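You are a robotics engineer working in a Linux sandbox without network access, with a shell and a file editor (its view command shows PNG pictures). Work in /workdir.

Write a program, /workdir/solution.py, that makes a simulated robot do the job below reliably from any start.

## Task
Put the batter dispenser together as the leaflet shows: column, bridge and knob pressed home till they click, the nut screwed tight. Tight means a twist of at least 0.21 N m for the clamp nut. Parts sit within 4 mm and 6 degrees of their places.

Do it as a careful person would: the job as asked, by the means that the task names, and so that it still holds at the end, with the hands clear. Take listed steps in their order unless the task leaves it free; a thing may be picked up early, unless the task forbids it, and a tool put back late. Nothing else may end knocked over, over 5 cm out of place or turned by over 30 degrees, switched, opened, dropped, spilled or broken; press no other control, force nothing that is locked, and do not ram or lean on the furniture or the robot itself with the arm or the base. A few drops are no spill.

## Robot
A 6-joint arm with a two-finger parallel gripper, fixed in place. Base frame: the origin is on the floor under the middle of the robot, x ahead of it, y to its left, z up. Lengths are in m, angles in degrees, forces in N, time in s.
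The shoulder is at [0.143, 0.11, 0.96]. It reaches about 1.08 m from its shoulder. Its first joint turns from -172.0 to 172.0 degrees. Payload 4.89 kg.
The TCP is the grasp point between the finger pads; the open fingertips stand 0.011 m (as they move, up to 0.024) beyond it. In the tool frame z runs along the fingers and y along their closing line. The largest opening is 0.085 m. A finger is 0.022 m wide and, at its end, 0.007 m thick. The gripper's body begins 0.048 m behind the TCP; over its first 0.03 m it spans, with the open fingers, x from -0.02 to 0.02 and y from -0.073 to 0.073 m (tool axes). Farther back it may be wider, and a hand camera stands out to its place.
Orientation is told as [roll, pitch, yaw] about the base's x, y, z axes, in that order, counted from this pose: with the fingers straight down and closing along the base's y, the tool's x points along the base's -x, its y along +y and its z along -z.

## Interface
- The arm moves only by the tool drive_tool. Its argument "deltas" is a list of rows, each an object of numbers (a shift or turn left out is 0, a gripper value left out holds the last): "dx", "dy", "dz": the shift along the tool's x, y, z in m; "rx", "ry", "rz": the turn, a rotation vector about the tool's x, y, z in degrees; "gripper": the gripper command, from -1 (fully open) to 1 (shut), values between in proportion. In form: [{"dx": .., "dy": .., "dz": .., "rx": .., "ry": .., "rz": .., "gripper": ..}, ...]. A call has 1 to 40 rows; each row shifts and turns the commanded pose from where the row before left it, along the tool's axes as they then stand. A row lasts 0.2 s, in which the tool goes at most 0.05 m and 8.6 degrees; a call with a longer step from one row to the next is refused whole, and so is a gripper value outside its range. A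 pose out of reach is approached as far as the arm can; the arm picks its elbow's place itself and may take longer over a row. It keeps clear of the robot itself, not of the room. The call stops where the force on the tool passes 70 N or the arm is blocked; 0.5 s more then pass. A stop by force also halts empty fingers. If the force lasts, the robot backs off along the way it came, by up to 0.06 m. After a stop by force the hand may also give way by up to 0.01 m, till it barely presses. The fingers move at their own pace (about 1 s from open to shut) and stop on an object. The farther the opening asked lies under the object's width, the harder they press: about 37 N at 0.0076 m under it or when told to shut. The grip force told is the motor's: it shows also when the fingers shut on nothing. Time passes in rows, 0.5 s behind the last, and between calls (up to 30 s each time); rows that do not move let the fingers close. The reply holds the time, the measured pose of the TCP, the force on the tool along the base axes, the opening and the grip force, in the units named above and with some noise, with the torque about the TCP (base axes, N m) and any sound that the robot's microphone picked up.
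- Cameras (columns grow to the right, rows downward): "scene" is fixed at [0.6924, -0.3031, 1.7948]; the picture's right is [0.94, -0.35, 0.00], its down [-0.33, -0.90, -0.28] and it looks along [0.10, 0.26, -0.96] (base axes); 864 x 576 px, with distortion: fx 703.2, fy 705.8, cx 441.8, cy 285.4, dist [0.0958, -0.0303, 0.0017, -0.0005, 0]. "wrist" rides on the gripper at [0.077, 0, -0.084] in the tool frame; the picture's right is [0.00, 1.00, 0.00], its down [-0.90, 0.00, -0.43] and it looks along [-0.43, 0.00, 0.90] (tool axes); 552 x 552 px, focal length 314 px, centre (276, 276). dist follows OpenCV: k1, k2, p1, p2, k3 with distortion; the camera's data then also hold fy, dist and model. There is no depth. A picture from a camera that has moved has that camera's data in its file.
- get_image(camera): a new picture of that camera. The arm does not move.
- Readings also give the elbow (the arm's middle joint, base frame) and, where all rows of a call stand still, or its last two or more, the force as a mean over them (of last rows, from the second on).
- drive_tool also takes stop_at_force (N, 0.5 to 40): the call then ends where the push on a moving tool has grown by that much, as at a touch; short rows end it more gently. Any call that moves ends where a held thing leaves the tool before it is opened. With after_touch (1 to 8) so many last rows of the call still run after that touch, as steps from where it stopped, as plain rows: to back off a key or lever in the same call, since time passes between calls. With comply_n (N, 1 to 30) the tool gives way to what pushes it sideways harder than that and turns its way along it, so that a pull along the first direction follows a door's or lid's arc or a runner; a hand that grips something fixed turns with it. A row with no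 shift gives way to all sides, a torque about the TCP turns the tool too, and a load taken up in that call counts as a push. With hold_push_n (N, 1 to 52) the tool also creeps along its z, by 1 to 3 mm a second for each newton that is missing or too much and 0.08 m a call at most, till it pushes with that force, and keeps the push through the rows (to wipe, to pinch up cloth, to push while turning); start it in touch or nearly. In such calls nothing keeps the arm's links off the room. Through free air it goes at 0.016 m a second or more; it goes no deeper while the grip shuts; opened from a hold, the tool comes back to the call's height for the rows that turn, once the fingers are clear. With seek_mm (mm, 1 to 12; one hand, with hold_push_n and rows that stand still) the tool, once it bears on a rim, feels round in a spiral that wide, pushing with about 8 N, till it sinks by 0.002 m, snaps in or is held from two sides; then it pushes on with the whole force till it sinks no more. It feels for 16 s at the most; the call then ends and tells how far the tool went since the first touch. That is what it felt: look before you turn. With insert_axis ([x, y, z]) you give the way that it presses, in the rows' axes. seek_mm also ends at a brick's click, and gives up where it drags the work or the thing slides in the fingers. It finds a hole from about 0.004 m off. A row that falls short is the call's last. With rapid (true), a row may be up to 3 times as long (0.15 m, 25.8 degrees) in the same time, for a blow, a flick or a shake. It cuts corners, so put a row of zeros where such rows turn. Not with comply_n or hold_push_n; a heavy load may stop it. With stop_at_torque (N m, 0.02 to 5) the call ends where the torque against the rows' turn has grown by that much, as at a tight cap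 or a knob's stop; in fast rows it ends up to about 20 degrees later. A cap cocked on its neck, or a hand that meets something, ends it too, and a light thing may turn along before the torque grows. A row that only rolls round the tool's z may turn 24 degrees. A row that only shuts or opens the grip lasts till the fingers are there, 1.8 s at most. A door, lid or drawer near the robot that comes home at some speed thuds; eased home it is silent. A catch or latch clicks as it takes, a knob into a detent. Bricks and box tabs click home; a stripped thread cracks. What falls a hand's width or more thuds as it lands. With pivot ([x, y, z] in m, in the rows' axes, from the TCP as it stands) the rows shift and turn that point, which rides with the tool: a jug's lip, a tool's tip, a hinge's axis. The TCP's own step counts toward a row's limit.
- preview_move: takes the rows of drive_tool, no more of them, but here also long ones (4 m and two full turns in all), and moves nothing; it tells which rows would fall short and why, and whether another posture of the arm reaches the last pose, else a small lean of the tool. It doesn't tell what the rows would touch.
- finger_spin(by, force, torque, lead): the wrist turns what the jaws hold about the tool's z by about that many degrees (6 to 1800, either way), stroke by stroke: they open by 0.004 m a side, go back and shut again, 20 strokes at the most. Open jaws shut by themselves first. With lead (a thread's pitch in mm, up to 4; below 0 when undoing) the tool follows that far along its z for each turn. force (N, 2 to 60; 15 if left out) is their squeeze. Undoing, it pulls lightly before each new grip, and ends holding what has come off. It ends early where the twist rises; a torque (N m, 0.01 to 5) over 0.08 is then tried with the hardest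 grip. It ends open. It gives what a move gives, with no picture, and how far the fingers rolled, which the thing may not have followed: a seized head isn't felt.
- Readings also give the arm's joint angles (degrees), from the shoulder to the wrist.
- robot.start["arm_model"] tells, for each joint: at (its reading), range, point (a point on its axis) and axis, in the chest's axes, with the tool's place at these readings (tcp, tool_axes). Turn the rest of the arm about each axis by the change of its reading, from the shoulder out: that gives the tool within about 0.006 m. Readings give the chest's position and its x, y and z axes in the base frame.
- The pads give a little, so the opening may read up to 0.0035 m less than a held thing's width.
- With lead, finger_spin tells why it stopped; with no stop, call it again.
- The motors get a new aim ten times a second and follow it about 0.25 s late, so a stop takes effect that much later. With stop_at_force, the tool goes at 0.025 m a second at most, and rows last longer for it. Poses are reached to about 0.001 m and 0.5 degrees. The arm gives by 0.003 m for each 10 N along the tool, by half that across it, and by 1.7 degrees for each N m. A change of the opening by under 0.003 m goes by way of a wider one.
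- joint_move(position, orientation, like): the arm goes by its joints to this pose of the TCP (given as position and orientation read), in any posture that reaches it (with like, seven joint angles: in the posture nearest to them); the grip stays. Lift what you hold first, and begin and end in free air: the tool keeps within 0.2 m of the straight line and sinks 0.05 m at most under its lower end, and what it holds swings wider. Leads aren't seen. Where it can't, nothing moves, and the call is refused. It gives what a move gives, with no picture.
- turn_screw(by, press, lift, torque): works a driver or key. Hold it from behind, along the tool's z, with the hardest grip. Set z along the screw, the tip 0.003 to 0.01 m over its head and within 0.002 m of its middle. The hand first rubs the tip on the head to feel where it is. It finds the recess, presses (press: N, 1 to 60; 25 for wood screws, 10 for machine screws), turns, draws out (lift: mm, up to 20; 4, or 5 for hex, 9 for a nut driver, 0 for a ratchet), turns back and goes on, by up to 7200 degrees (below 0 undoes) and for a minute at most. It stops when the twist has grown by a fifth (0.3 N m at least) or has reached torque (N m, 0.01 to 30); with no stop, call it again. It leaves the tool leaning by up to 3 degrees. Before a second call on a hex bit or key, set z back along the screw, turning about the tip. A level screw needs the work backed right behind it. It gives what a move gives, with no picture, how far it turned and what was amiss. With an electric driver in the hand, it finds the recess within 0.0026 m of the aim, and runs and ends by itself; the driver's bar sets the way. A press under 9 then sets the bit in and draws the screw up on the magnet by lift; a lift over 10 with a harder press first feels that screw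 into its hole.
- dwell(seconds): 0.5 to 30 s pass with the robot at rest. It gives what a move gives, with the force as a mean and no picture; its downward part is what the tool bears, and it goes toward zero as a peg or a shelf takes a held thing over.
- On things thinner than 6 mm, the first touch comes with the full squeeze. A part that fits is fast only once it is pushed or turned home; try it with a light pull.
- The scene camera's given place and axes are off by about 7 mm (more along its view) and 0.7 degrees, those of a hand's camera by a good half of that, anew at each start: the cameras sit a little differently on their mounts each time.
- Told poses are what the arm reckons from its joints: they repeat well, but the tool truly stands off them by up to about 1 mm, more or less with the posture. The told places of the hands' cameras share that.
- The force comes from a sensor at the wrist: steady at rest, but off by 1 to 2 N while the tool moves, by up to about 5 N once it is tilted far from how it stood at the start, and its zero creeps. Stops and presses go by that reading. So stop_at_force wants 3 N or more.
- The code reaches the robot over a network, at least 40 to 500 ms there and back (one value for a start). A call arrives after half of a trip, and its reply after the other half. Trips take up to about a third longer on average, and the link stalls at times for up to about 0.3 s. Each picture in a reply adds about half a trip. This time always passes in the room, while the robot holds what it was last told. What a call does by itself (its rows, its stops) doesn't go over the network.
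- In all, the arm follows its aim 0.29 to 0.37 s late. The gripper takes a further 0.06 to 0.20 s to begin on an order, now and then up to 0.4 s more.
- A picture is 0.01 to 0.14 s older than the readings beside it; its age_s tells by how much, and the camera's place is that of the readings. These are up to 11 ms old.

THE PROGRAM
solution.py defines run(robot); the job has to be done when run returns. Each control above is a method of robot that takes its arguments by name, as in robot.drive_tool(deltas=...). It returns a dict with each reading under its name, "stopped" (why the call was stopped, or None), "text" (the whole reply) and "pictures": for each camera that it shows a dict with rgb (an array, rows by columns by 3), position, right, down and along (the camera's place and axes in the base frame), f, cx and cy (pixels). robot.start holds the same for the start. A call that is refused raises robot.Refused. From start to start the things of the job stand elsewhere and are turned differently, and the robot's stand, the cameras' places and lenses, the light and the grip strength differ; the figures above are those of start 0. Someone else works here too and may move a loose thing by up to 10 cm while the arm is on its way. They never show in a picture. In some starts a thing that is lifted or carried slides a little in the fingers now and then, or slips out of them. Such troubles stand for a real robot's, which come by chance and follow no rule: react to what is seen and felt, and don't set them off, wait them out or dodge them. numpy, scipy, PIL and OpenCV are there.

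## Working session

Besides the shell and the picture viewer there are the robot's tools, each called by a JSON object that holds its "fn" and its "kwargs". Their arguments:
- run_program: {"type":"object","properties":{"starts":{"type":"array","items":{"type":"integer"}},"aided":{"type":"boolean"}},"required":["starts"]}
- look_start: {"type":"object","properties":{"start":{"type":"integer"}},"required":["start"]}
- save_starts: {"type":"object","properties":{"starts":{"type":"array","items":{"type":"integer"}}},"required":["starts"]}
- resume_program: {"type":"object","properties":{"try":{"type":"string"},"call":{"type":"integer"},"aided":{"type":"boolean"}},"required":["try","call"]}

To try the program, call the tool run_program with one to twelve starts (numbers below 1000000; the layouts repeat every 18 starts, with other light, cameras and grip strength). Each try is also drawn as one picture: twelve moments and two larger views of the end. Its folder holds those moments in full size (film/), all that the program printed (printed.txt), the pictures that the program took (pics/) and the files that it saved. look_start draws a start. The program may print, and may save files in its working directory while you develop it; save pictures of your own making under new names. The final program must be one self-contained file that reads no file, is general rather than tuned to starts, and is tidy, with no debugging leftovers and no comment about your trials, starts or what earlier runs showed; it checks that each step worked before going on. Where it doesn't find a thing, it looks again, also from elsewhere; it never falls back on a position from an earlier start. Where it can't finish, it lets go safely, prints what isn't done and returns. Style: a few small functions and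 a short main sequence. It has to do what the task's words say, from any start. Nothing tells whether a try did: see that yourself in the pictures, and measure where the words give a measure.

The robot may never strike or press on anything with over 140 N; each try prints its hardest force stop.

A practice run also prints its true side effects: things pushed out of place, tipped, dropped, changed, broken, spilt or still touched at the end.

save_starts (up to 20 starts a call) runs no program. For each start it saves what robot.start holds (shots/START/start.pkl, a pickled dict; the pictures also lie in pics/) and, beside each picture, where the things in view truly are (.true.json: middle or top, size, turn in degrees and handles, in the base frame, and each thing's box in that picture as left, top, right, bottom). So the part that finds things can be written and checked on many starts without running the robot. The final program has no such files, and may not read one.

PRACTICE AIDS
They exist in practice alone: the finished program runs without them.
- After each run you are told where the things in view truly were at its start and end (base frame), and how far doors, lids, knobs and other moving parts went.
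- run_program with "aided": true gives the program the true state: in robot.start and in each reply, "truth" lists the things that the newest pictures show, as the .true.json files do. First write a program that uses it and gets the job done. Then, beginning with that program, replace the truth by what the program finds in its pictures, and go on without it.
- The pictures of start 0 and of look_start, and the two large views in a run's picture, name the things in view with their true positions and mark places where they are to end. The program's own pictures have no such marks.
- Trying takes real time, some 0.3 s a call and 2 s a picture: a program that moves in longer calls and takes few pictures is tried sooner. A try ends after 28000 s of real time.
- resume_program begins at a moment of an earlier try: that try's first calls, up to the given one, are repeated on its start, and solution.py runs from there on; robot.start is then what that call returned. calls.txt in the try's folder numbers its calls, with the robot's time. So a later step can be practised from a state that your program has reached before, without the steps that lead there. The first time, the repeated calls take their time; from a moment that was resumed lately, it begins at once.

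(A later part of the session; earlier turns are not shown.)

View /workdir/tmp/a.png

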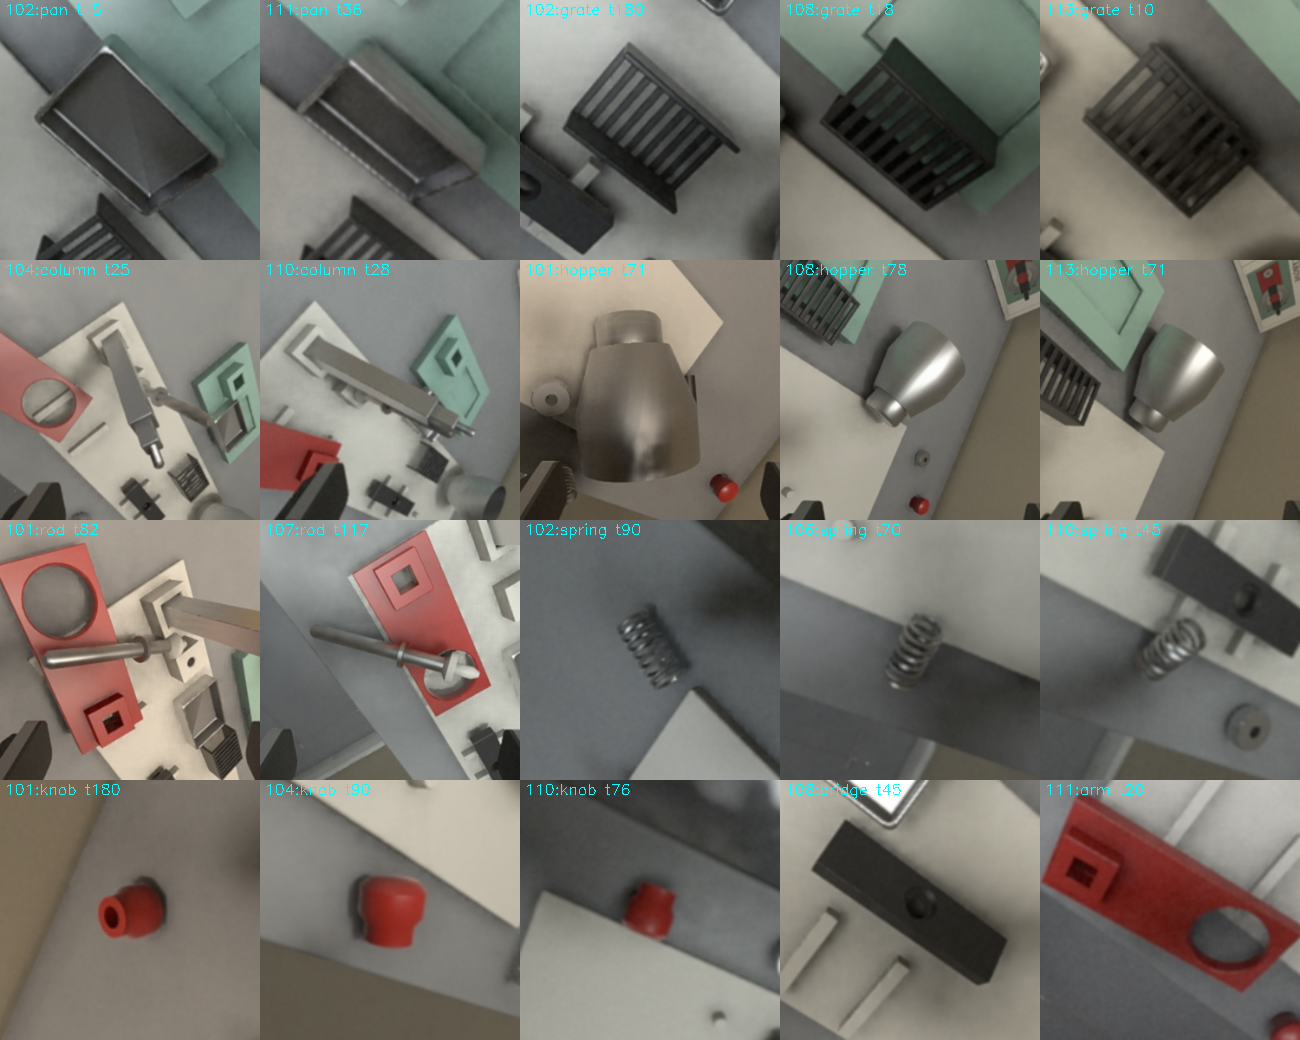

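```bash
cd /workdir; wc -l dev/src/*; ls
```

```text
  136 dev/src/a_geometry.py
   91 dev/src/b_parts.py
  186 dev/src/c_vision.py
  156 dev/src/d_arm.py
  220 dev/src/e_find.py
  121 dev/src/f_plan.py
  316 dev/src/g_job.py
  106 dev/src/z_dev.py
 1332 total
dev
pics
runs
shots
solution.py
start0
tmp
```

```bash
cd /workdir; cat dev/src/a_geometry* dev/src/b_parts* dev/src/c_vision*
```

```text
"""Puts the batter dispenser together. Lengths are in mm, angles in degrees, forces in N."""
from collections import namedtuple
from contextlib import suppress
from copy import copy
from functools import lru_cache
from itertools import combinations, pairwise, product

import cv2
import numpy as np
from numpy.linalg import inv, norm
from scipy.optimize import least_squares
from scipy.spatial.transform import Rotation


# ---------------------------------------------------------------- frames and shapes

def pose(x=0, y=0, z=0, rx=0, ry=0, rz=0):
    """The frame that is shifted by x, y, z and turned by the rotation vector rx, ry, rz."""
    frame = np.eye(4)
    frame[:3, :3] = cv2.Rodrigues(np.radians([rx, ry, rz]))[0]
    frame[:3, 3] = x, y, z
    return frame


def numbers(frame):
    """The six numbers from which pose() makes this frame."""
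    return np.r_[frame[:3, 3], Rotation.from_matrix(frame[:3, :3]).as_rotvec(degrees=True)]


def apart(a, b):
    """The shift and the turn between two frames."""
    change = numbers(inv(a) @ b)
    return norm(change[:3]), norm(change[3:])


def put(frame, points):
    return points @ frame[:3, :3].T + frame[:3, 3]


def unit(vectors):
    return vectors / np.maximum(norm(vectors, axis=-1, keepdims=True), 1e-9)


def line(a, b):
    """Samples along a straight edge: each row is a point and the way along the edge to the end of its share."""
    count = int(np.clip(norm(b - a) / 3, 2, 16))
    share = (np.arange(count)[:, None] + 0.5) / count
    return np.c_[a + share * (b - a), np.tile((b - a) / count / 2, (count, 1))]


def beyond(*excesses):
    """The signed distance to a body, from the distances past each of its bounds."""
    return np.sqrt(sum(np.maximum(e, 0) ** 2 for e in excesses)) + np.minimum(np.max(excesses, axis=0), 0)


class Block:
    def __init__(self, length, width, low, high, x=0, y=0):
        self.centre = np.array([x, y, (low + high) / 2])
        self.half = np.array([length, width, high - low]) / 2

    def distance(self, points, open_top=False):
        x, y, z = (points - self.centre).T
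        return beyond(abs(x) - self.half[0], abs(y) - self.half[1], (-z if open_top else abs(z)) - self.half[2])

    def corners(self):
        return self.centre + self.half * np.array(list(product((-1, 1), repeat=3)))

    def edges(self):
        return [line(a, b) for a, b in combinations(self.corners(), 2) if np.count_nonzero(a != b) == 1]

    def flanks(self, eye):
        return []


class Cone:
    def __init__(self, foot, head, low, high, x=0, y=0):
        self.centre = np.array([x, y, (low + high) / 2])
        self.half = np.array([max(foot, head), max(foot, head), high - low]) / 2
        self.radius, self.slope = (foot + head) / 4, (head - foot) / 2 / (high - low)

    def rim(self, angle, side):
        z = side * self.half[2]
        radius = self.radius + self.slope * z
        return self.centre + np.stack([radius * np.cos(angle), radius * np.sin(angle), z + 0 * angle], axis=-1)

    def distance(self, points, open_top=False):
        x, y, z = (points - self.centre).T
        radius = self.radius + self.slope * np.clip(z, -self.half[2], self.half[2])
        return beyond((np.hypot(x, y) - radius) / np.hypot(1, self.slope), (-z if open_top else abs(z)) - self.half[2])

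    def edges(self):
        angle, step = np.linspace(0, 2 * np.pi, int(np.clip(self.radius * 2.5, 14, 48)), endpoint=False, retstep=True)
        return [np.c_[self.rim(angle, side), (self.rim(angle + step, side) - self.rim(angle - step, side)) / 4] for side in (-1, 1)]

    def flanks(self, eye):
        """The two lines where the round side turns away from the eye."""
        x, y, z = eye - self.centre
        share = (self.radius + self.slope * z) / max(np.hypot(x, y), 1e-6)
        angles = [np.arctan2(y, x) + side * np.arccos(share) for side in (-1, 1) if abs(share) < 1]
        return [line(self.rim(angle, -1), self.rim(angle, 1)) for angle in angles]


class Shape:
    """Solids, less hollows that are open to the top."""

    def __init__(self, *solids, hollows=()):
        self.solids, self.hollows = solids, tuple(hollows)
        self.low = np.min([s.centre - s.half for s in solids], axis=0)
        self.high = np.max([s.centre + s.half for s in solids], axis=0)
        self.middle = (self.low + self.high) / 2
        edges = np.vstack([edge for body in solids + self.hollows for edge in body.edges()])
        along = unit(edges[:, 3:])
        across = unit(np.cross(along, np.where(abs(along[:, 2:]) < 0.5, [0, 0, 1], [1, 0, 0])))
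        around = [np.cos(a) * across + np.sin(a) * np.cross(along, across) for a in np.radians(range(5, 360, 10))]
        filled = sum(self.distance(edges[:, :3] + 0.3 * way) < 0 for way in around)
        self.creases = edges[(filled % 36 != 0) & (abs(filled - 18) > 3)]

    def distance(self, points):
        inside = np.min([solid.distance(points) for solid in self.solids], axis=0)
        return np.max([inside] + [-hollow.distance(points, True) for hollow in self.hollows], axis=0)

    def outline(self, eye):
        return np.vstack([self.creases] + [flank for solid in self.solids for flank in solid.flanks(eye)])


def distances(things, points, limit):
    """How far each point is from the nearest of the things (pairs of shape and frame), up to the limit."""
    found = np.full(len(points), float(limit))
    for shape, frame in things:
        local = put(inv(frame), points)
        near = ((local > shape.low - limit) & (local < shape.high + limit)).all(axis=1)
        if near.any():
            found[near] = np.minimum(found[near], shape.distance(local[near]))
    return found


# ---------------------------------------------------------------- the parts, each with its foot at z = 0

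SHAPES = {
    # The bench comes with the leaflets at its back, other work on its left and the two walls.
    "bench": Shape(Block(3000, 2000, -40, 0), Block(3000, 200, 0, 280, y=480), Block(700, 250, 0, 45, -665, 255),
                   Block(200, 2000, 0, 2000, 532), Block(3000, 200, 0, 2000, y=680)),
    "base": Shape(Block(190, 110, 0, 20), Block(40, 40, 20, 42, -65),
                  hollows=[Block(20.6, 20.6, 6, 42, -65), Block(82, 58, 14, 20, 30)]),
    "board": Shape(Block(480, 160, 0, 8), Block(36, 36, 8, 28, -214, 40), Block(32, 32, 8, 30, -156, 40),
                   Block(7.5, 55, 8, 18, -195, -43.5), Block(7.5, 55, 8, 18, -135, -43.5),
                   Block(7, 50, 8, 18, -10, -44), Block(7, 50, 8, 18, 30, -44), Cone(10, 10, 8, 22, 100, -47),
                   hollows=[Block(22, 22, 8, 28, -214, 40), Cone(14, 14, 8, 30, -156, 40)]),
    "pan": Shape(Block(79, 55, 0, 18), hollows=[Block(75.4, 51, 1, 18)]),
    "grate": Shape(Block(71, 4, 0, 26, 0, -22), Block(71, 4, 0, 26, 0, 22), Block(71, 48, 22, 26),
                   hollows=[Block(4.4, 39, 21, 26, x) for x in np.linspace(-29.4, 29.4, 8)]),
    "column": Shape(Block(20, 20, 0, 130), Block(14, 14, 130, 153), Cone(8, 8, 153, 170)),
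    "arm": Shape(Block(147, 60, 0, 12), Block(32, 32, 12, 24, -53.5),
                 hollows=[Cone(50.5, 50.5, 0, 12, 41.5), Block(15, 15, 0, 24, -53.5)]),
    "nut": Shape(Cone(19, 19, 0, 4.5), Cone(27.6, 26.6, 4.5, 16), hollows=[Cone(8.4, 8.4, 0, 16)]),
    "hopper": Shape(Cone(48, 48, 0, 22), Cone(56, 90, 22, 65), Cone(90, 90, 65, 107),
                    Block(30, 11, 87, 93, 59), Cone(12, 12, 45, 90, 71),
                    hollows=[Cone(16, 16, 0, 24), Cone(50, 84, 24, 65), Cone(84, 84, 65, 107)]),
    "rod": Shape(Cone(12, 12, 0, 138), Cone(12, 9, 138, 140), Cone(24, 24, 18, 22), Cone(22, 22, 55, 58)),
    "spring": Shape(Cone(18.4, 18.4, 0, 36), hollows=[Cone(14, 14, 0, 36)]),
    "bridge": Shape(Block(98, 26, 8, 19), Block(6, 20, 0, 8, -37), Block(6, 20, 0, 8, 37),
                    hollows=[Cone(13.5, 13.5, 8, 17), Cone(13.5, 17, 17, 19)]),
    "knob": Shape(Cone(23, 23, 0, 8), Cone(23, 30, 8, 13), Cone(30, 30, 13, 25), Cone(30, 19, 25, 29), Cone(19, 6, 29, 30)),
}
BOWL, HANDLE = Shape(*SHAPES["hopper"].solids[:3]), Shape(*SHAPES["hopper"].solids[3:])

# seat: its place in the base's frame; guide: the part that it goes into or over; entry: how far it has to come down
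# there; play: how far over its seat it may be let go; symmetry: the turn that leaves it as it was; skew: how far it may
# sit turned; width, band: the size and the heights of what the fingers take hold of; grips: where they may do so,
# closing along y; home: its own place on the draining board, if it has one.
Part = namedtuple("Part", "seat guide entry play symmetry skew width band grips home")
ACROSS = [pose(rz=turn) for turn in (0, 180)]
SQUARE = [pose(rz=turn) for turn in range(0, 360, 90)]
ROUND = [pose(rz=turn) for turn in range(0, 360, 15)]
RIM = [pose(rz=turn) @ pose(y=43.5) @ side for turn in range(-45, 226, 15) for side in ACROSS]
PARTS = {
    "pan": Part(pose(30, 0, 14), "base", 6, 2, 180, 4, 56, (8, 18), ACROSS, pose(-70, 40, 8)),
    "grate": Part(pose(30, 0, 18), "pan", 14, 5, 180, 4.5, 48, (16.5, 26), ACROSS, pose(40, 40, 8)),
    "column": Part(pose(-65, 0, 6), "base", 36, 4, 90, 8, 20, (104, 130), SQUARE + [pose(z=-44) @ g for g in SQUARE], pose(-214, 40, 8)),
    "arm": Part(pose(-11.5, 0, 136), "column", 40, 5, 360, 3.5, 32, (14, 24), [pose(-53.5) @ g for g in ACROSS], None),
    "nut": Part(pose(-65, 0, 167.8), "column", 8, 3.5, 15, 5, 28, (3.5, 16), ROUND, None),
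    "hopper": Part(pose(30, 0, 126), "arm", 50, 12, 360, 2.3, 5, (81, 107), RIM, pose(155, 33, 8)),
    "rod": Part(pose(30, 0, 132), "hopper", 101, 10, 15, 5, 12, (104, 140), ROUND + [pose(z=-42) @ g for g in ROUND], pose(-156, 40, 12)),
    "spring": Part(pose(30, 0, 193), "rod", 79, 25, 15, 15, 19, (14, 36), ROUND, None),
    "bridge": Part(pose(30, 0, 225), "rod", 39, 4, 180, 3.5, 26, (9, 19), ACROSS, pose(10, -44, 10)),
    "knob": Part(pose(30, 0, 260), "rod", 12, 4, 15, 15, 30, (9, 25), ROUND, None),
}
CLICKING = ("column", "bridge", "knob")
NUT_SEAT = pose(-65, 0, 160)

# Where a guiding part meets the next one, and how a part may lie after a fall.
MOUTHS = {"pan": (0, 0, 18), "column": (0, 0, 160), "arm": (41.5, 0, 12), "hopper": (0, 0, 24), "rod": (0, 0, 140)}
SIDE, OVER = pose(ry=90), pose(ry=180)
FALLEN = {"pan": [OVER], "grate": [OVER], "column": [SIDE], "nut": [SIDE, OVER], "rod": [pose(ry=93)], "spring": [SIDE],
          "bridge": [OVER], "knob": [SIDE, OVER]}


def fingertip(opening):
    """How far the fingertips stand beyond the TCP."""
    return min(24.6, np.sqrt(57.15 ** 2 - (opening / 2 - 5) ** 2) - 32.1)


def fingers(opening):
    """The blocks of the fingers and their links, in the tool's frame."""
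    tip, inner = fingertip(opening), opening / 2
    return [Block(38, 138, -104, -48)] + [block for side in (-1, 1) for block in (
        Block(22, 7, tip - 38, tip, y=side * (inner + 3.5)),
        Block(16, 13, tip - 42, tip - 5, y=side * (inner + 6.5)),
        Block(36, 31, -50, tip - 42, y=side * (inner + 15.5)),
        Block(16, 24, -50, -34, y=side * min(inner + 40, 60)))]


@lru_cache(maxsize=None)
def hand(opening):
    """The whole gripper with its camera, in the tool's frame."""
    return Shape(Block(24, 36, -120, -83, -43), Block(58, 26, -122, -84, 67), Cone(76, 76, -170, -102), *fingers(opening))


@lru_cache(maxsize=None)
def skin(shape):
    """Points spread over the surface of a shape."""
    grids = [np.meshgrid(*(np.linspace(c - h, c + h, int(h / 3.5) + 2) for c, h in zip(solid.centre, solid.half)))
             for solid in shape.solids]
    points = np.vstack([np.reshape(grid, (3, -1)).T for grid in grids] + [shape.creases[:, :3]])
    return points[abs(shape.distance(points)) < 1]


# ---------------------------------------------------------------- seeing

GREY, RED, MINT = ((-0.2, -0.25), (0.2, 0.25)), ((0.22, -0.3), (3, 0.5)), ((-2, -0.4), (-0.1, 0.3))
TINTS = {"base": MINT, "arm": RED, "knob": RED}
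RAY = np.r_[np.arange(1, 25, 0.75), np.arange(25, 60, 2.0), np.arange(62, 260, 4.0)]


def told_place(picture):
    frame = pose(*np.multiply(picture["position"], 1000))
    frame[:3, :3] = Rotation.from_matrix(np.c_[picture["right"], picture["down"], picture["along"]]).as_matrix()
    return frame


class View:
    """One picture. The hand camera's place is reckoned from the tool's, so that eye and fingers share their errors."""

    def __init__(self, picture, tool=None, mount=None, opening=None):
        self.tool, self.opening = tool, opening
        self.frame = told_place(picture) if tool is None else tool @ mount
        self.lens = np.array([[picture["f"], 0, picture["cx"]], [0, picture.get("fy", picture["f"]), picture["cy"]], [0, 0, 1]])
        rgb = cv2.undistort(picture["rgb"], self.lens, np.asarray(picture["dist"])) if "dist" in picture else picture["rgb"]
        self.image = cv2.GaussianBlur(rgb.astype(np.float32), (0, 0), 0.7)
        hues = np.log((self.image[..., ::2] + 5) / (self.image[..., 1:2] + 5))
        self.hues = hues - np.median(hues[self.image[..., 1] > self.image[..., 1].mean()], axis=0)
        across, down = (cv2.Sobel(self.image, -1, *order, scale=1 / 8) for order in ((1, 0), (0, 1)))
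        slope = across + 1j * down
        strength = (abs(slope) ** 2).sum(axis=2)
        self.grain = np.sqrt(np.median(strength))
        # Squaring doubles the angle, so that an edge counts alike whichever of its sides is the brighter.
        self.field = ((slope ** 2).sum(axis=2) / (strength + (3 * self.grain + 2) ** 2)).astype(np.complex64)
        self.shift(pose())

    def shift(self, correction):
        """Correct the camera's place, and mark the pixels that the fingers leave clear."""
        self.frame = self.frame @ correction
        clear = np.pad(np.ones(np.subtract(self.field.shape, 8), np.uint8), 4)
        for block in fingers(self.opening) if self.tool is not None else ():
            pixels = self.project(self.tool, block.corners())
            cv2.fillConvexPoly(clear, cv2.convexHull(np.c_[pixels.real, pixels.imag].astype(np.int32)), 0)
        self.clear = cv2.erode(clear, np.ones((5, 5))) > 0

    def without(self, things):
        """This view, less the edges that the things account for."""
        clear = self.clear.astype(np.uint8)
        for shape, frame in things:
            edges = self.visible(shape, frame, [])
            ends = np.stack([self.project(frame, edges[:, :3] + side * edges[:, 3:]) for side in (-1, 1)], axis=1)
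            cv2.polylines(clear, np.rint(np.stack([ends.real, ends.imag], axis=2)).astype(np.int32), False, 0, 3)
        view = copy(self)
        view.clear = clear > 0
        return view

    def project(self, frames, points):
        """The pixels (column + 1j * row) at which the points of one or many frames show."""
        matrix = (self.lens @ inv(self.frame)[:3] @ frames).astype(points.dtype)
        seen = matrix[..., :3] @ points.T + matrix[..., 3:]
        return (seen[..., 0, :] + 1j * seen[..., 1, :]) / np.maximum(seen[..., 2, :], 1)

    def normals(self, frames, edges):
        """The pixels of edge samples, and the directions across the edges there."""
        pixels = self.project(frames, edges[:, :3])
        along = self.project(frames, edges[:, :3] + edges[:, 3:]) - pixels
        return pixels, 1j * along / (abs(along) + 1e-6)

    def index(self, pixels):
        """The rows and columns of the pixels; those outside the picture fall on its border."""
        rows, columns = self.field.shape
        return np.clip(pixels.imag + 0.5, 0, rows - 1).astype(int), np.clip(pixels.real + 0.5, 0, columns - 1).astype(int)

    def tinted(self, points, tint):
        """Which of the points show with red and blue, each against green, within the tint's bounds."""
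        at = self.index(self.project(np.eye(4), points))
        return self.clear[at] & ((self.hues[at] > tint[0]) & (self.hues[at] < tint[1])).all(axis=1)

    def visible(self, shape, frame, others, anywhere=False):
        """The samples of a shape's edges that this picture can show; or, anywhere, all that face the camera."""
        edges = shape.outline(put(inv(frame), self.frame[:3, 3]))
        edges = edges[self.clear[self.index(self.project(frame, edges[:, :3]))] | anywhere]
        points = put(frame, edges[:, :3])
        sight = self.frame[:3, 3] - points
        reach = np.minimum(RAY, norm(sight, axis=1, keepdims=True) - 35)
        rays = points[:, None] + reach[..., None] * unit(sight)[:, None]
        depth = distances([(shape, frame), *others], rays.reshape(-1, 3), 0)
        return edges[depth.reshape(len(edges), len(RAY)).min(axis=1) > -0.12]

    def agreement(self, frames, edges):
        """For each frame and sample, how well an edge in the picture runs along it: 1 at best, nan if it doesn't show."""
        pixels, across = self.normals(frames, edges.astype(np.float32))
        at = self.index(pixels)
        return np.where(self.clear[at], (self.field[at] * across.conj() ** 2).real, np.nan)

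    def snap(self, frame, edges, reach):
        """For each sample, the offset to the likeliest edge in the picture within reach; nan where there is none."""
        pixels, across = self.normals(frame, edges)
        steps = np.arange(-reach - 1, reach + 1.1, 0.5)
        profile = 0
        for aside in (-1.2j, 0, 1.2j):
            grid = (pixels[:, None] + (steps + aside) * across[:, None]).astype(np.complex64)
            profile = profile + cv2.remap(self.image, grid.real, grid.imag, cv2.INTER_CUBIC, borderMode=cv2.BORDER_REPLICATE) / 3
        slope = norm(profile[:, 2:] - profile[:, :-2], axis=2)
        left, middle, right = slope[:, :-2], slope[:, 1:-1], slope[:, 2:]
        peak = (middle >= left) & (middle > right) & (middle > 2.5 * self.grain + 1)
        offsets = steps[2:-2] + 0.25 * (left - right) / np.minimum(left - 2 * middle + right, -1e-6)
        best = (peak * np.sqrt(middle) * np.exp(-0.7 * (steps[2:-2] / reach) ** 2)).argmax(axis=1)
        return np.where(peak.any(axis=1), offsets[np.arange(len(best)), best], np.nan)


def fit(shape, frame, views, others, slack, reaches=(4, 3, 2), pivot=None, mount_slack=(0,) * 6):
    """Move a shape till its edges lie on those in the pictures. slack tells how far it may be off in each of the six
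    numbers about the pivot, mount_slack the same for the camera on its mount. Gives its frame and the camera's shift."""
    pivot = frame if pivot is None else pivot
    placed = inv(pivot) @ frame
    sizes = np.r_[slack, mount_slack].astype(float)
    free = np.diag(sizes)[:, sizes > 0]
    state = np.zeros(free.shape[1])

    def seen_by(view, values):
        change = free @ values
        return view.frame @ inv(view.frame @ pose(*change[6:])) @ pivot @ pose(*change[:6]) @ placed

    def misfit(values):
        return np.concatenate([((view.project(seen_by(view, values), points) - pixels) * across.conj()).real
                               for view, points, pixels, across in marks] + [0.7 * values])

    samples = [(view, view.visible(shape, frame, others)) for view in views]
    for reach in reaches:
        marks = []
        for view, edges in (pair for pair in samples if len(pair[1])):
            pixels, across = view.normals(seen_by(view, state), edges)
            offsets = view.snap(seen_by(view, state), edges, reach)
            found = np.isfinite(offsets)
            marks.append((view, edges[found, :3], (pixels + offsets * across)[found], across[found]))
        for _ in range(4):
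            error = misfit(state)
            weight = 1 / (1 + (error * 5 / reach) ** 2)
            weight[-len(state):] = 1
            slopes = np.array([(misfit(state + 1e-3 * step) - error) / 1e-3 for step in np.eye(len(state))])
            state = state - np.linalg.solve(slopes * weight @ slopes.T, slopes @ (weight * error))
    change = free @ state
    return pivot @ pose(*change[:6]) @ placed, pose(*change[6:])


def support(shape, frame, views, others):
    """The share of a shape's visible edges that the pictures bear out."""
    hits = total = 0
    for view in views:
        edges = view.visible(shape, frame, others)
        if len(edges):
            hits += np.count_nonzero((abs(view.snap(frame, edges, 1.5)) < 1.2) & (view.agreement(frame, edges) > 0.1))
            total += len(edges)
    return hits / (total + 10)


def likeliest(shape, frames, views, others):
    """Of many frames that lie near each other, the one that agrees best with the pictures, after its score."""
    middles = (frames @ np.r_[shape.middle, 1])[:, :3]
    typical = frames[norm(middles - middles.mean(axis=0), axis=1).argmin()]
    showing = [view for view in views if view.clear[view.index(view.project(pose(), middles))].any()] or views[:1]
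    samples = [(view, view.visible(shape, typical, others, anywhere=True)) for view in showing]
    for every in (5, 1):
        marks = np.hstack([view.agreement(frames, edges[::every]) for view, edges in samples])
        scores = np.nansum(marks, axis=1) / (np.isfinite(marks).sum(axis=1) + 40 / every)
        frames = frames[np.argsort(-scores)[:len(frames) // 15 + 30]]
    return scores.max(), frames[0]


def spread(frame, spots):
    """Copies of a frame, moved to each of the spots."""
    frames = np.tile(frame, (len(spots), 1, 1))
    frames[:, :3, 3] = spots
    return frames


def grid(xs, ys, zs=(0,)):
    return np.stack(np.meshgrid(xs, ys, zs), axis=-1).reshape(-1, 3).astype(float)


def sweep(name, rests, spots, views):
    """The likeliest frames of a thing that lies in one of the given ways on one of the spots, best first."""
    spots = spots[np.any([view.tinted(spots + (0, 0, 12), TINTS.get(name, GREY)) for view in views], axis=0)]
    tiles = np.floor(spots[:, :2] / 70) @ (1, 1000)
    found = [likeliest(SHAPES[name], spread(rest, spots[tiles == tile] + rest[:3, 3]), views, [])
             for tile in np.unique(tiles) for rest in rests]
    return [frame for _, frame in sorted(found, key=lambda pair: -pair[0])]
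```

```bash
cd /workdir; cat dev/src/e_find*
```

```text
# ---------------------------------------------------------------- finding the things

BENCH_HEIGHT = 740
AS_EXPECTED, BORNE_OUT = 0.3, 0.4
FLAT, FREE = (4, 4, 0.2, 0, 0), (6, 6, 8, 10, 10)
LEANING = ("pan", "arm", "rod")


def tilt(frame):
    return np.degrees(np.arccos(np.clip(frame[2, 2], -1, 1)))


def middle(name, frame):
    return put(frame, SHAPES[name].middle)


def top(name, frame):
    return put(frame, skin(SHAPES[name]))[:, 2].max()


def slim(name, frame):
    """Whether the thing, as it stands, is too slim for pictures to tell its turn well."""
    return np.ptp(put(frame, skin(SHAPES[name]))[:, :2], axis=0).max() < 45


def resting(name, attitude, step):
    """The frames of a thing that lies in the given way with its middle over the origin, at each turn that differs."""
    foot = put(attitude, skin(SHAPES[name]))[:, 2].min()
    rest = pose(*-middle(name, attitude)[:2], -foot) @ attitude
    symmetry = PARTS[name].symmetry if name in PARTS and abs(attitude[2, 2]) > 0.99 else 360
    return [pose(rz=turn) @ rest for turn in np.arange(0, symmetry if symmetry > 15 else 1, step)]


def recognise(arm, name, guesses, views, needed=BORNE_OUT):
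    """Fit the guesses to the pictures, and note the best as the thing's place if the pictures bear it out.
    A thing is taken to lie as guessed, but for shift and turn, unless near pictures show clearly that it doesn't."""
    shape, others, options = SHAPES[name], arm.things(name), [(0, 0, None)]
    for guess in guesses:
        spot = middle(name, guess)
        near = name in PARTS and all(norm(view.frame[:3, 3] - spot) < 400 for view in views) and len(views) == 2
        fits = [(FLAT, (4, 3, 2), 0.03 if name in LEANING else 0.15), (FREE, (9, 6, 4, 3, 2), 0)]
        for slack, reaches, favour in fits[:1 + (near or name == "arm")]:
            frame = fit(shape, guess, views, others, (*slack, 0 if slim(name, guess) else 4), reaches, pose(*spot))[0]
            options.append((support(shape, frame, views, others), favour, frame))
    score, _, frame = max(options, key=lambda option: option[0] + option[1])
    dev_seen(arm, name, frame, score, views, options)  # DEV
    if score > needed:
        arm.places[name] = frame
    return score > needed


def nearby(name, frame, views, others, radius=9, turns=(-6, -4, -2, 0, 2, 4, 6)):
    """The likeliest frame of a thing within a small shift and turn of the given one, after its score."""
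    pivot, shifts = pose(*middle(name, frame)), grid(*[np.arange(-radius, radius + 1, 1.0)] * 2)
    turned = [pivot @ pose(rz=turn) @ inv(pivot) @ frame for turn in ([0] if slim(name, frame) else turns)]
    return likeliest(SHAPES[name], np.vstack([spread(f, f[:3, 3] + shifts) for f in turned]), views, others)


def confirm(arm, name, views, radius=9):
    """See whether the thing is near its known place, and note just where."""
    return recognise(arm, name, [nearby(name, arm.places[name], views, arm.things(name), radius)[1]], views, AS_EXPECTED)


def still_there(arm, name, view):
    """Whether a picture shows the thing at its known place."""
    others = arm.things(name) + ([(SHAPES[arm.held], arm.tool @ arm.in_hand)] if arm.held else [])
    score, frame = nearby(name, arm.places[name], [view], others, 12, [0])
    dev_there(arm, name, frame, score, view)  # DEV
    return score > 0.12 and apart(arm.places[name], frame)[0] < 3.5


def ground(arm, name):
    """The spots on the bench, the board and the base where a thing could lie."""
    spots = put(arm.places["board"], grid(np.arange(-480, 430, 2.5), np.arange(-140, 370, 2.5)))
    for under, height in (("board", 8), ("base", 20)):
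        if under != name:
            spots[(abs(put(inv(arm.places[under]), spots)) < SHAPES[under].high)[:, :2].all(axis=1), 2] += height
    for spot in arm.empty:
        spots = spots[norm((spots - spot)[:, :2], axis=1) > 15]
    left_out = arm.built if name == "base" else ["base"]
    return spots[distances(arm.things(name, "board", *left_out), spots + (0, 0, 9), 6) >= 6]


def search(arm, name, views):
    """Find a thing in the pictures: where it was last, or else lying anywhere on and around the board."""
    views = [view.without(arm.things(name, "bench")) for view in views]
    if name in arm.places and name not in arm.upset and confirm(arm, name, views):
        return True
    known = [arm.places.pop(name)] if name in arm.places else []
    if known and name in PARTS:
        arm.upset.add(name)
    guesses, spots, step = [], ground(arm, name), max(3, 250 / SHAPES[name].high[:2].max())
    if name in arm.upset:
        known += [arm.places[on] @ at for on, at in (("base", PARTS[name].seat), ("board", PARTS[name].home)) if at is not None]
        guesses += [nearby(name, frame, views, arm.things(name))[1] for frame in known]
        for attitude in FALLEN.get(name, ()):
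            guesses += sweep(name, resting(name, attitude, 500 / norm(SHAPES[name].high - SHAPES[name].low)), spots, views)[:6]
    upright = sweep(name, resting(name, pose(), step), spots, views)[:8]
    if name == "arm":
        tilts = [pose(z=12, rx=rx, ry=ry) for rx, ry in product((-16, 0, 16), (-9, 0, 9))]
        guesses += [guess @ pose(rz=turn) @ tipped for guess in upright[:2] for turn in (0, 180) for tipped in tilts]
    return recognise(arm, name, upright + guesses, views)


def overview(arm, turn=0, aside=0):
    """Pictures from high over the base and along the draining board."""
    spots = put(arm.places["board"], np.array([(0, 175, 70), (-260, aside, 0), (0, aside - 30, 0), (250, aside - 40, 0)]))
    return [view for spot in spots for view in arm.look_at(spot, 230, [turn])]


def survey(arm, needed, views=None):
    """Look over the bench and find the parts that are still loose; look from elsewhere till the needed ones are found."""
    names = sorted(set(PARTS) - set(arm.built), key=lambda name: (name not in arm.places or name in arm.upset, name))
    for turn, aside in ((0, 0), (80, 120), (-80, -50), (0, 220)):
        views = views or overview(arm, turn, aside)
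        dev_survey(arm, views)  # DEV
        names = [name for name in names if not search(arm, name, views)]
        if not set(names) & set(needed):
            return
        views = None
        arm.upset.update(names)
    raise Failure(f"the {' and the '.join(names)} can't be found")


def inspect(arm, name):
    """Take a near picture of a thing's place from each of two sides."""
    frame = arm.places[name]
    arm.grip(85)
    return arm.look_at(np.r_[middle(name, frame)[:2], top(name, frame)], 105, (-90, 90))


def find_handle(arm, views):
    """Note which way the hopper's handle points."""
    frame = arm.places["hopper"]
    others = arm.things("hopper") + [(BOWL, frame)]
    views = [view.without(arm.things("hopper", "bench")) for view in views]
    sectors = np.array([frame @ pose(rz=turn) for turn in range(360)]).reshape(18, 20, 4, 4)
    options = [likeliest(HANDLE, frames, views, others) for frames in sectors]
    dev_handle(arm, options, views)  # DEV
    arm.places["hopper"] = max(options, key=lambda option: option[0])[1]


def locate(arm, name):
    """Find just where a part is, from near by."""
    for _ in range(5):
        if name not in arm.places:
            survey(arm, [name])
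        spot, views = middle(name, arm.places[name]), inspect(arm, name)
        if not search(arm, name, views):
            arm.empty.append(spot)
        elif norm(middle(name, arm.places[name]) - spot) < 15:
            arm.empty = []
            return find_handle(arm, views) if name == "hopper" else None
    arm.empty = []
    raise Trouble(f"the {name} isn't where it was seen")


def find_stand(arm):
    """Find the base anew, with all that is built on it. Tells whether it has been moved."""
    base = arm.places["base"]
    found = search(arm, "base", arm.look_at(base[:3, 3], 330, (-90, 90)))
    shift = arm.places.get("base", base) @ inv(base)
    arm.places["base"] = base
    if not found:
        raise Trouble("the base doesn't show")
    arm.places.update({name: shift @ arm.places[name] for name in arm.built})
    return apart(base, arm.places["base"])[0] > 3


def find_base(arm):
    """Find the base in the scene camera's picture, moving the arm out of the way if need be."""
    spots = grid(np.arange(-300, 1200, 4), np.arange(-1000, 1000, 4), [BENCH_HEIGHT])
    picture = arm.robot.start["pictures"]["scene"]
    for _ in range(3):
        views = [View(picture)]
        if recognise(arm, "base", sweep("base", resting("base", pose(), 5), spots, views)[:6], views):
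            return
        arm.travel(pose(rz=25) @ drawn_in(pose(z=max(0, 1200 - arm.tool[2, 3])) @ arm.tool))
        picture = arm.robot.get_image(camera="scene")["pictures"]["scene"]
    raise Failure("the base can't be found")


def set_board(arm, board):
    arm.places.update(bench=board, board=board)
    arm.places.update({name: board @ part.home for name, part in PARTS.items() if part.home is not None})


def calibrate(arm):
    """Look at the base from several sides, to learn its place and how the hand camera sits on its mount."""
    set_board(arm, arm.places["base"] @ pose(y=-175))
    views = arm.look_at(arm.places["base"][:3, 3], 250)
    confirm(arm, "base", views, radius=36)
    base = arm.places["base"]
    set_board(arm, base @ pose(y=-175))
    spot = put(base, np.array([0, 0, 20]))
    views += arm.look_at(spot, 130, lean=35) + arm.look_at(spot, 85, (-135, -45, 45, 135))
    dev_calibration(arm, views)  # DEV
    for reaches in ((30, 22, 16, 11, 7, 5), (4, 3, 2)):
        base, shift = fit(SHAPES["base"], base, views, arm.things("base"), (10, 10, 10, 0, 0, 2), reaches,
                          mount_slack=(4, 4, 4, 0.4, 0.4, 0.4))
        arm.mount = arm.mount @ shift
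        for view in views:
            view.shift(shift)
    dev_note("mount", numbers(base))  # DEV
    set_board(arm, base @ pose(y=-175))
    if not recognise(arm, "base", [base], views):
        raise Failure("the hand camera doesn't show the base")
    return views


def find_parts(arm):
    """Find the base, the draining board before it, and all the parts."""
    find_base(arm)
    views = calibrate(arm) + overview(arm)
    if not any(confirm(arm, "board", views[-4:], radius) for radius in (9, 45)):
        raise Failure("the draining board can't be found")
    set_board(arm, arm.places["board"])
    survey(arm, PARTS, views)
```

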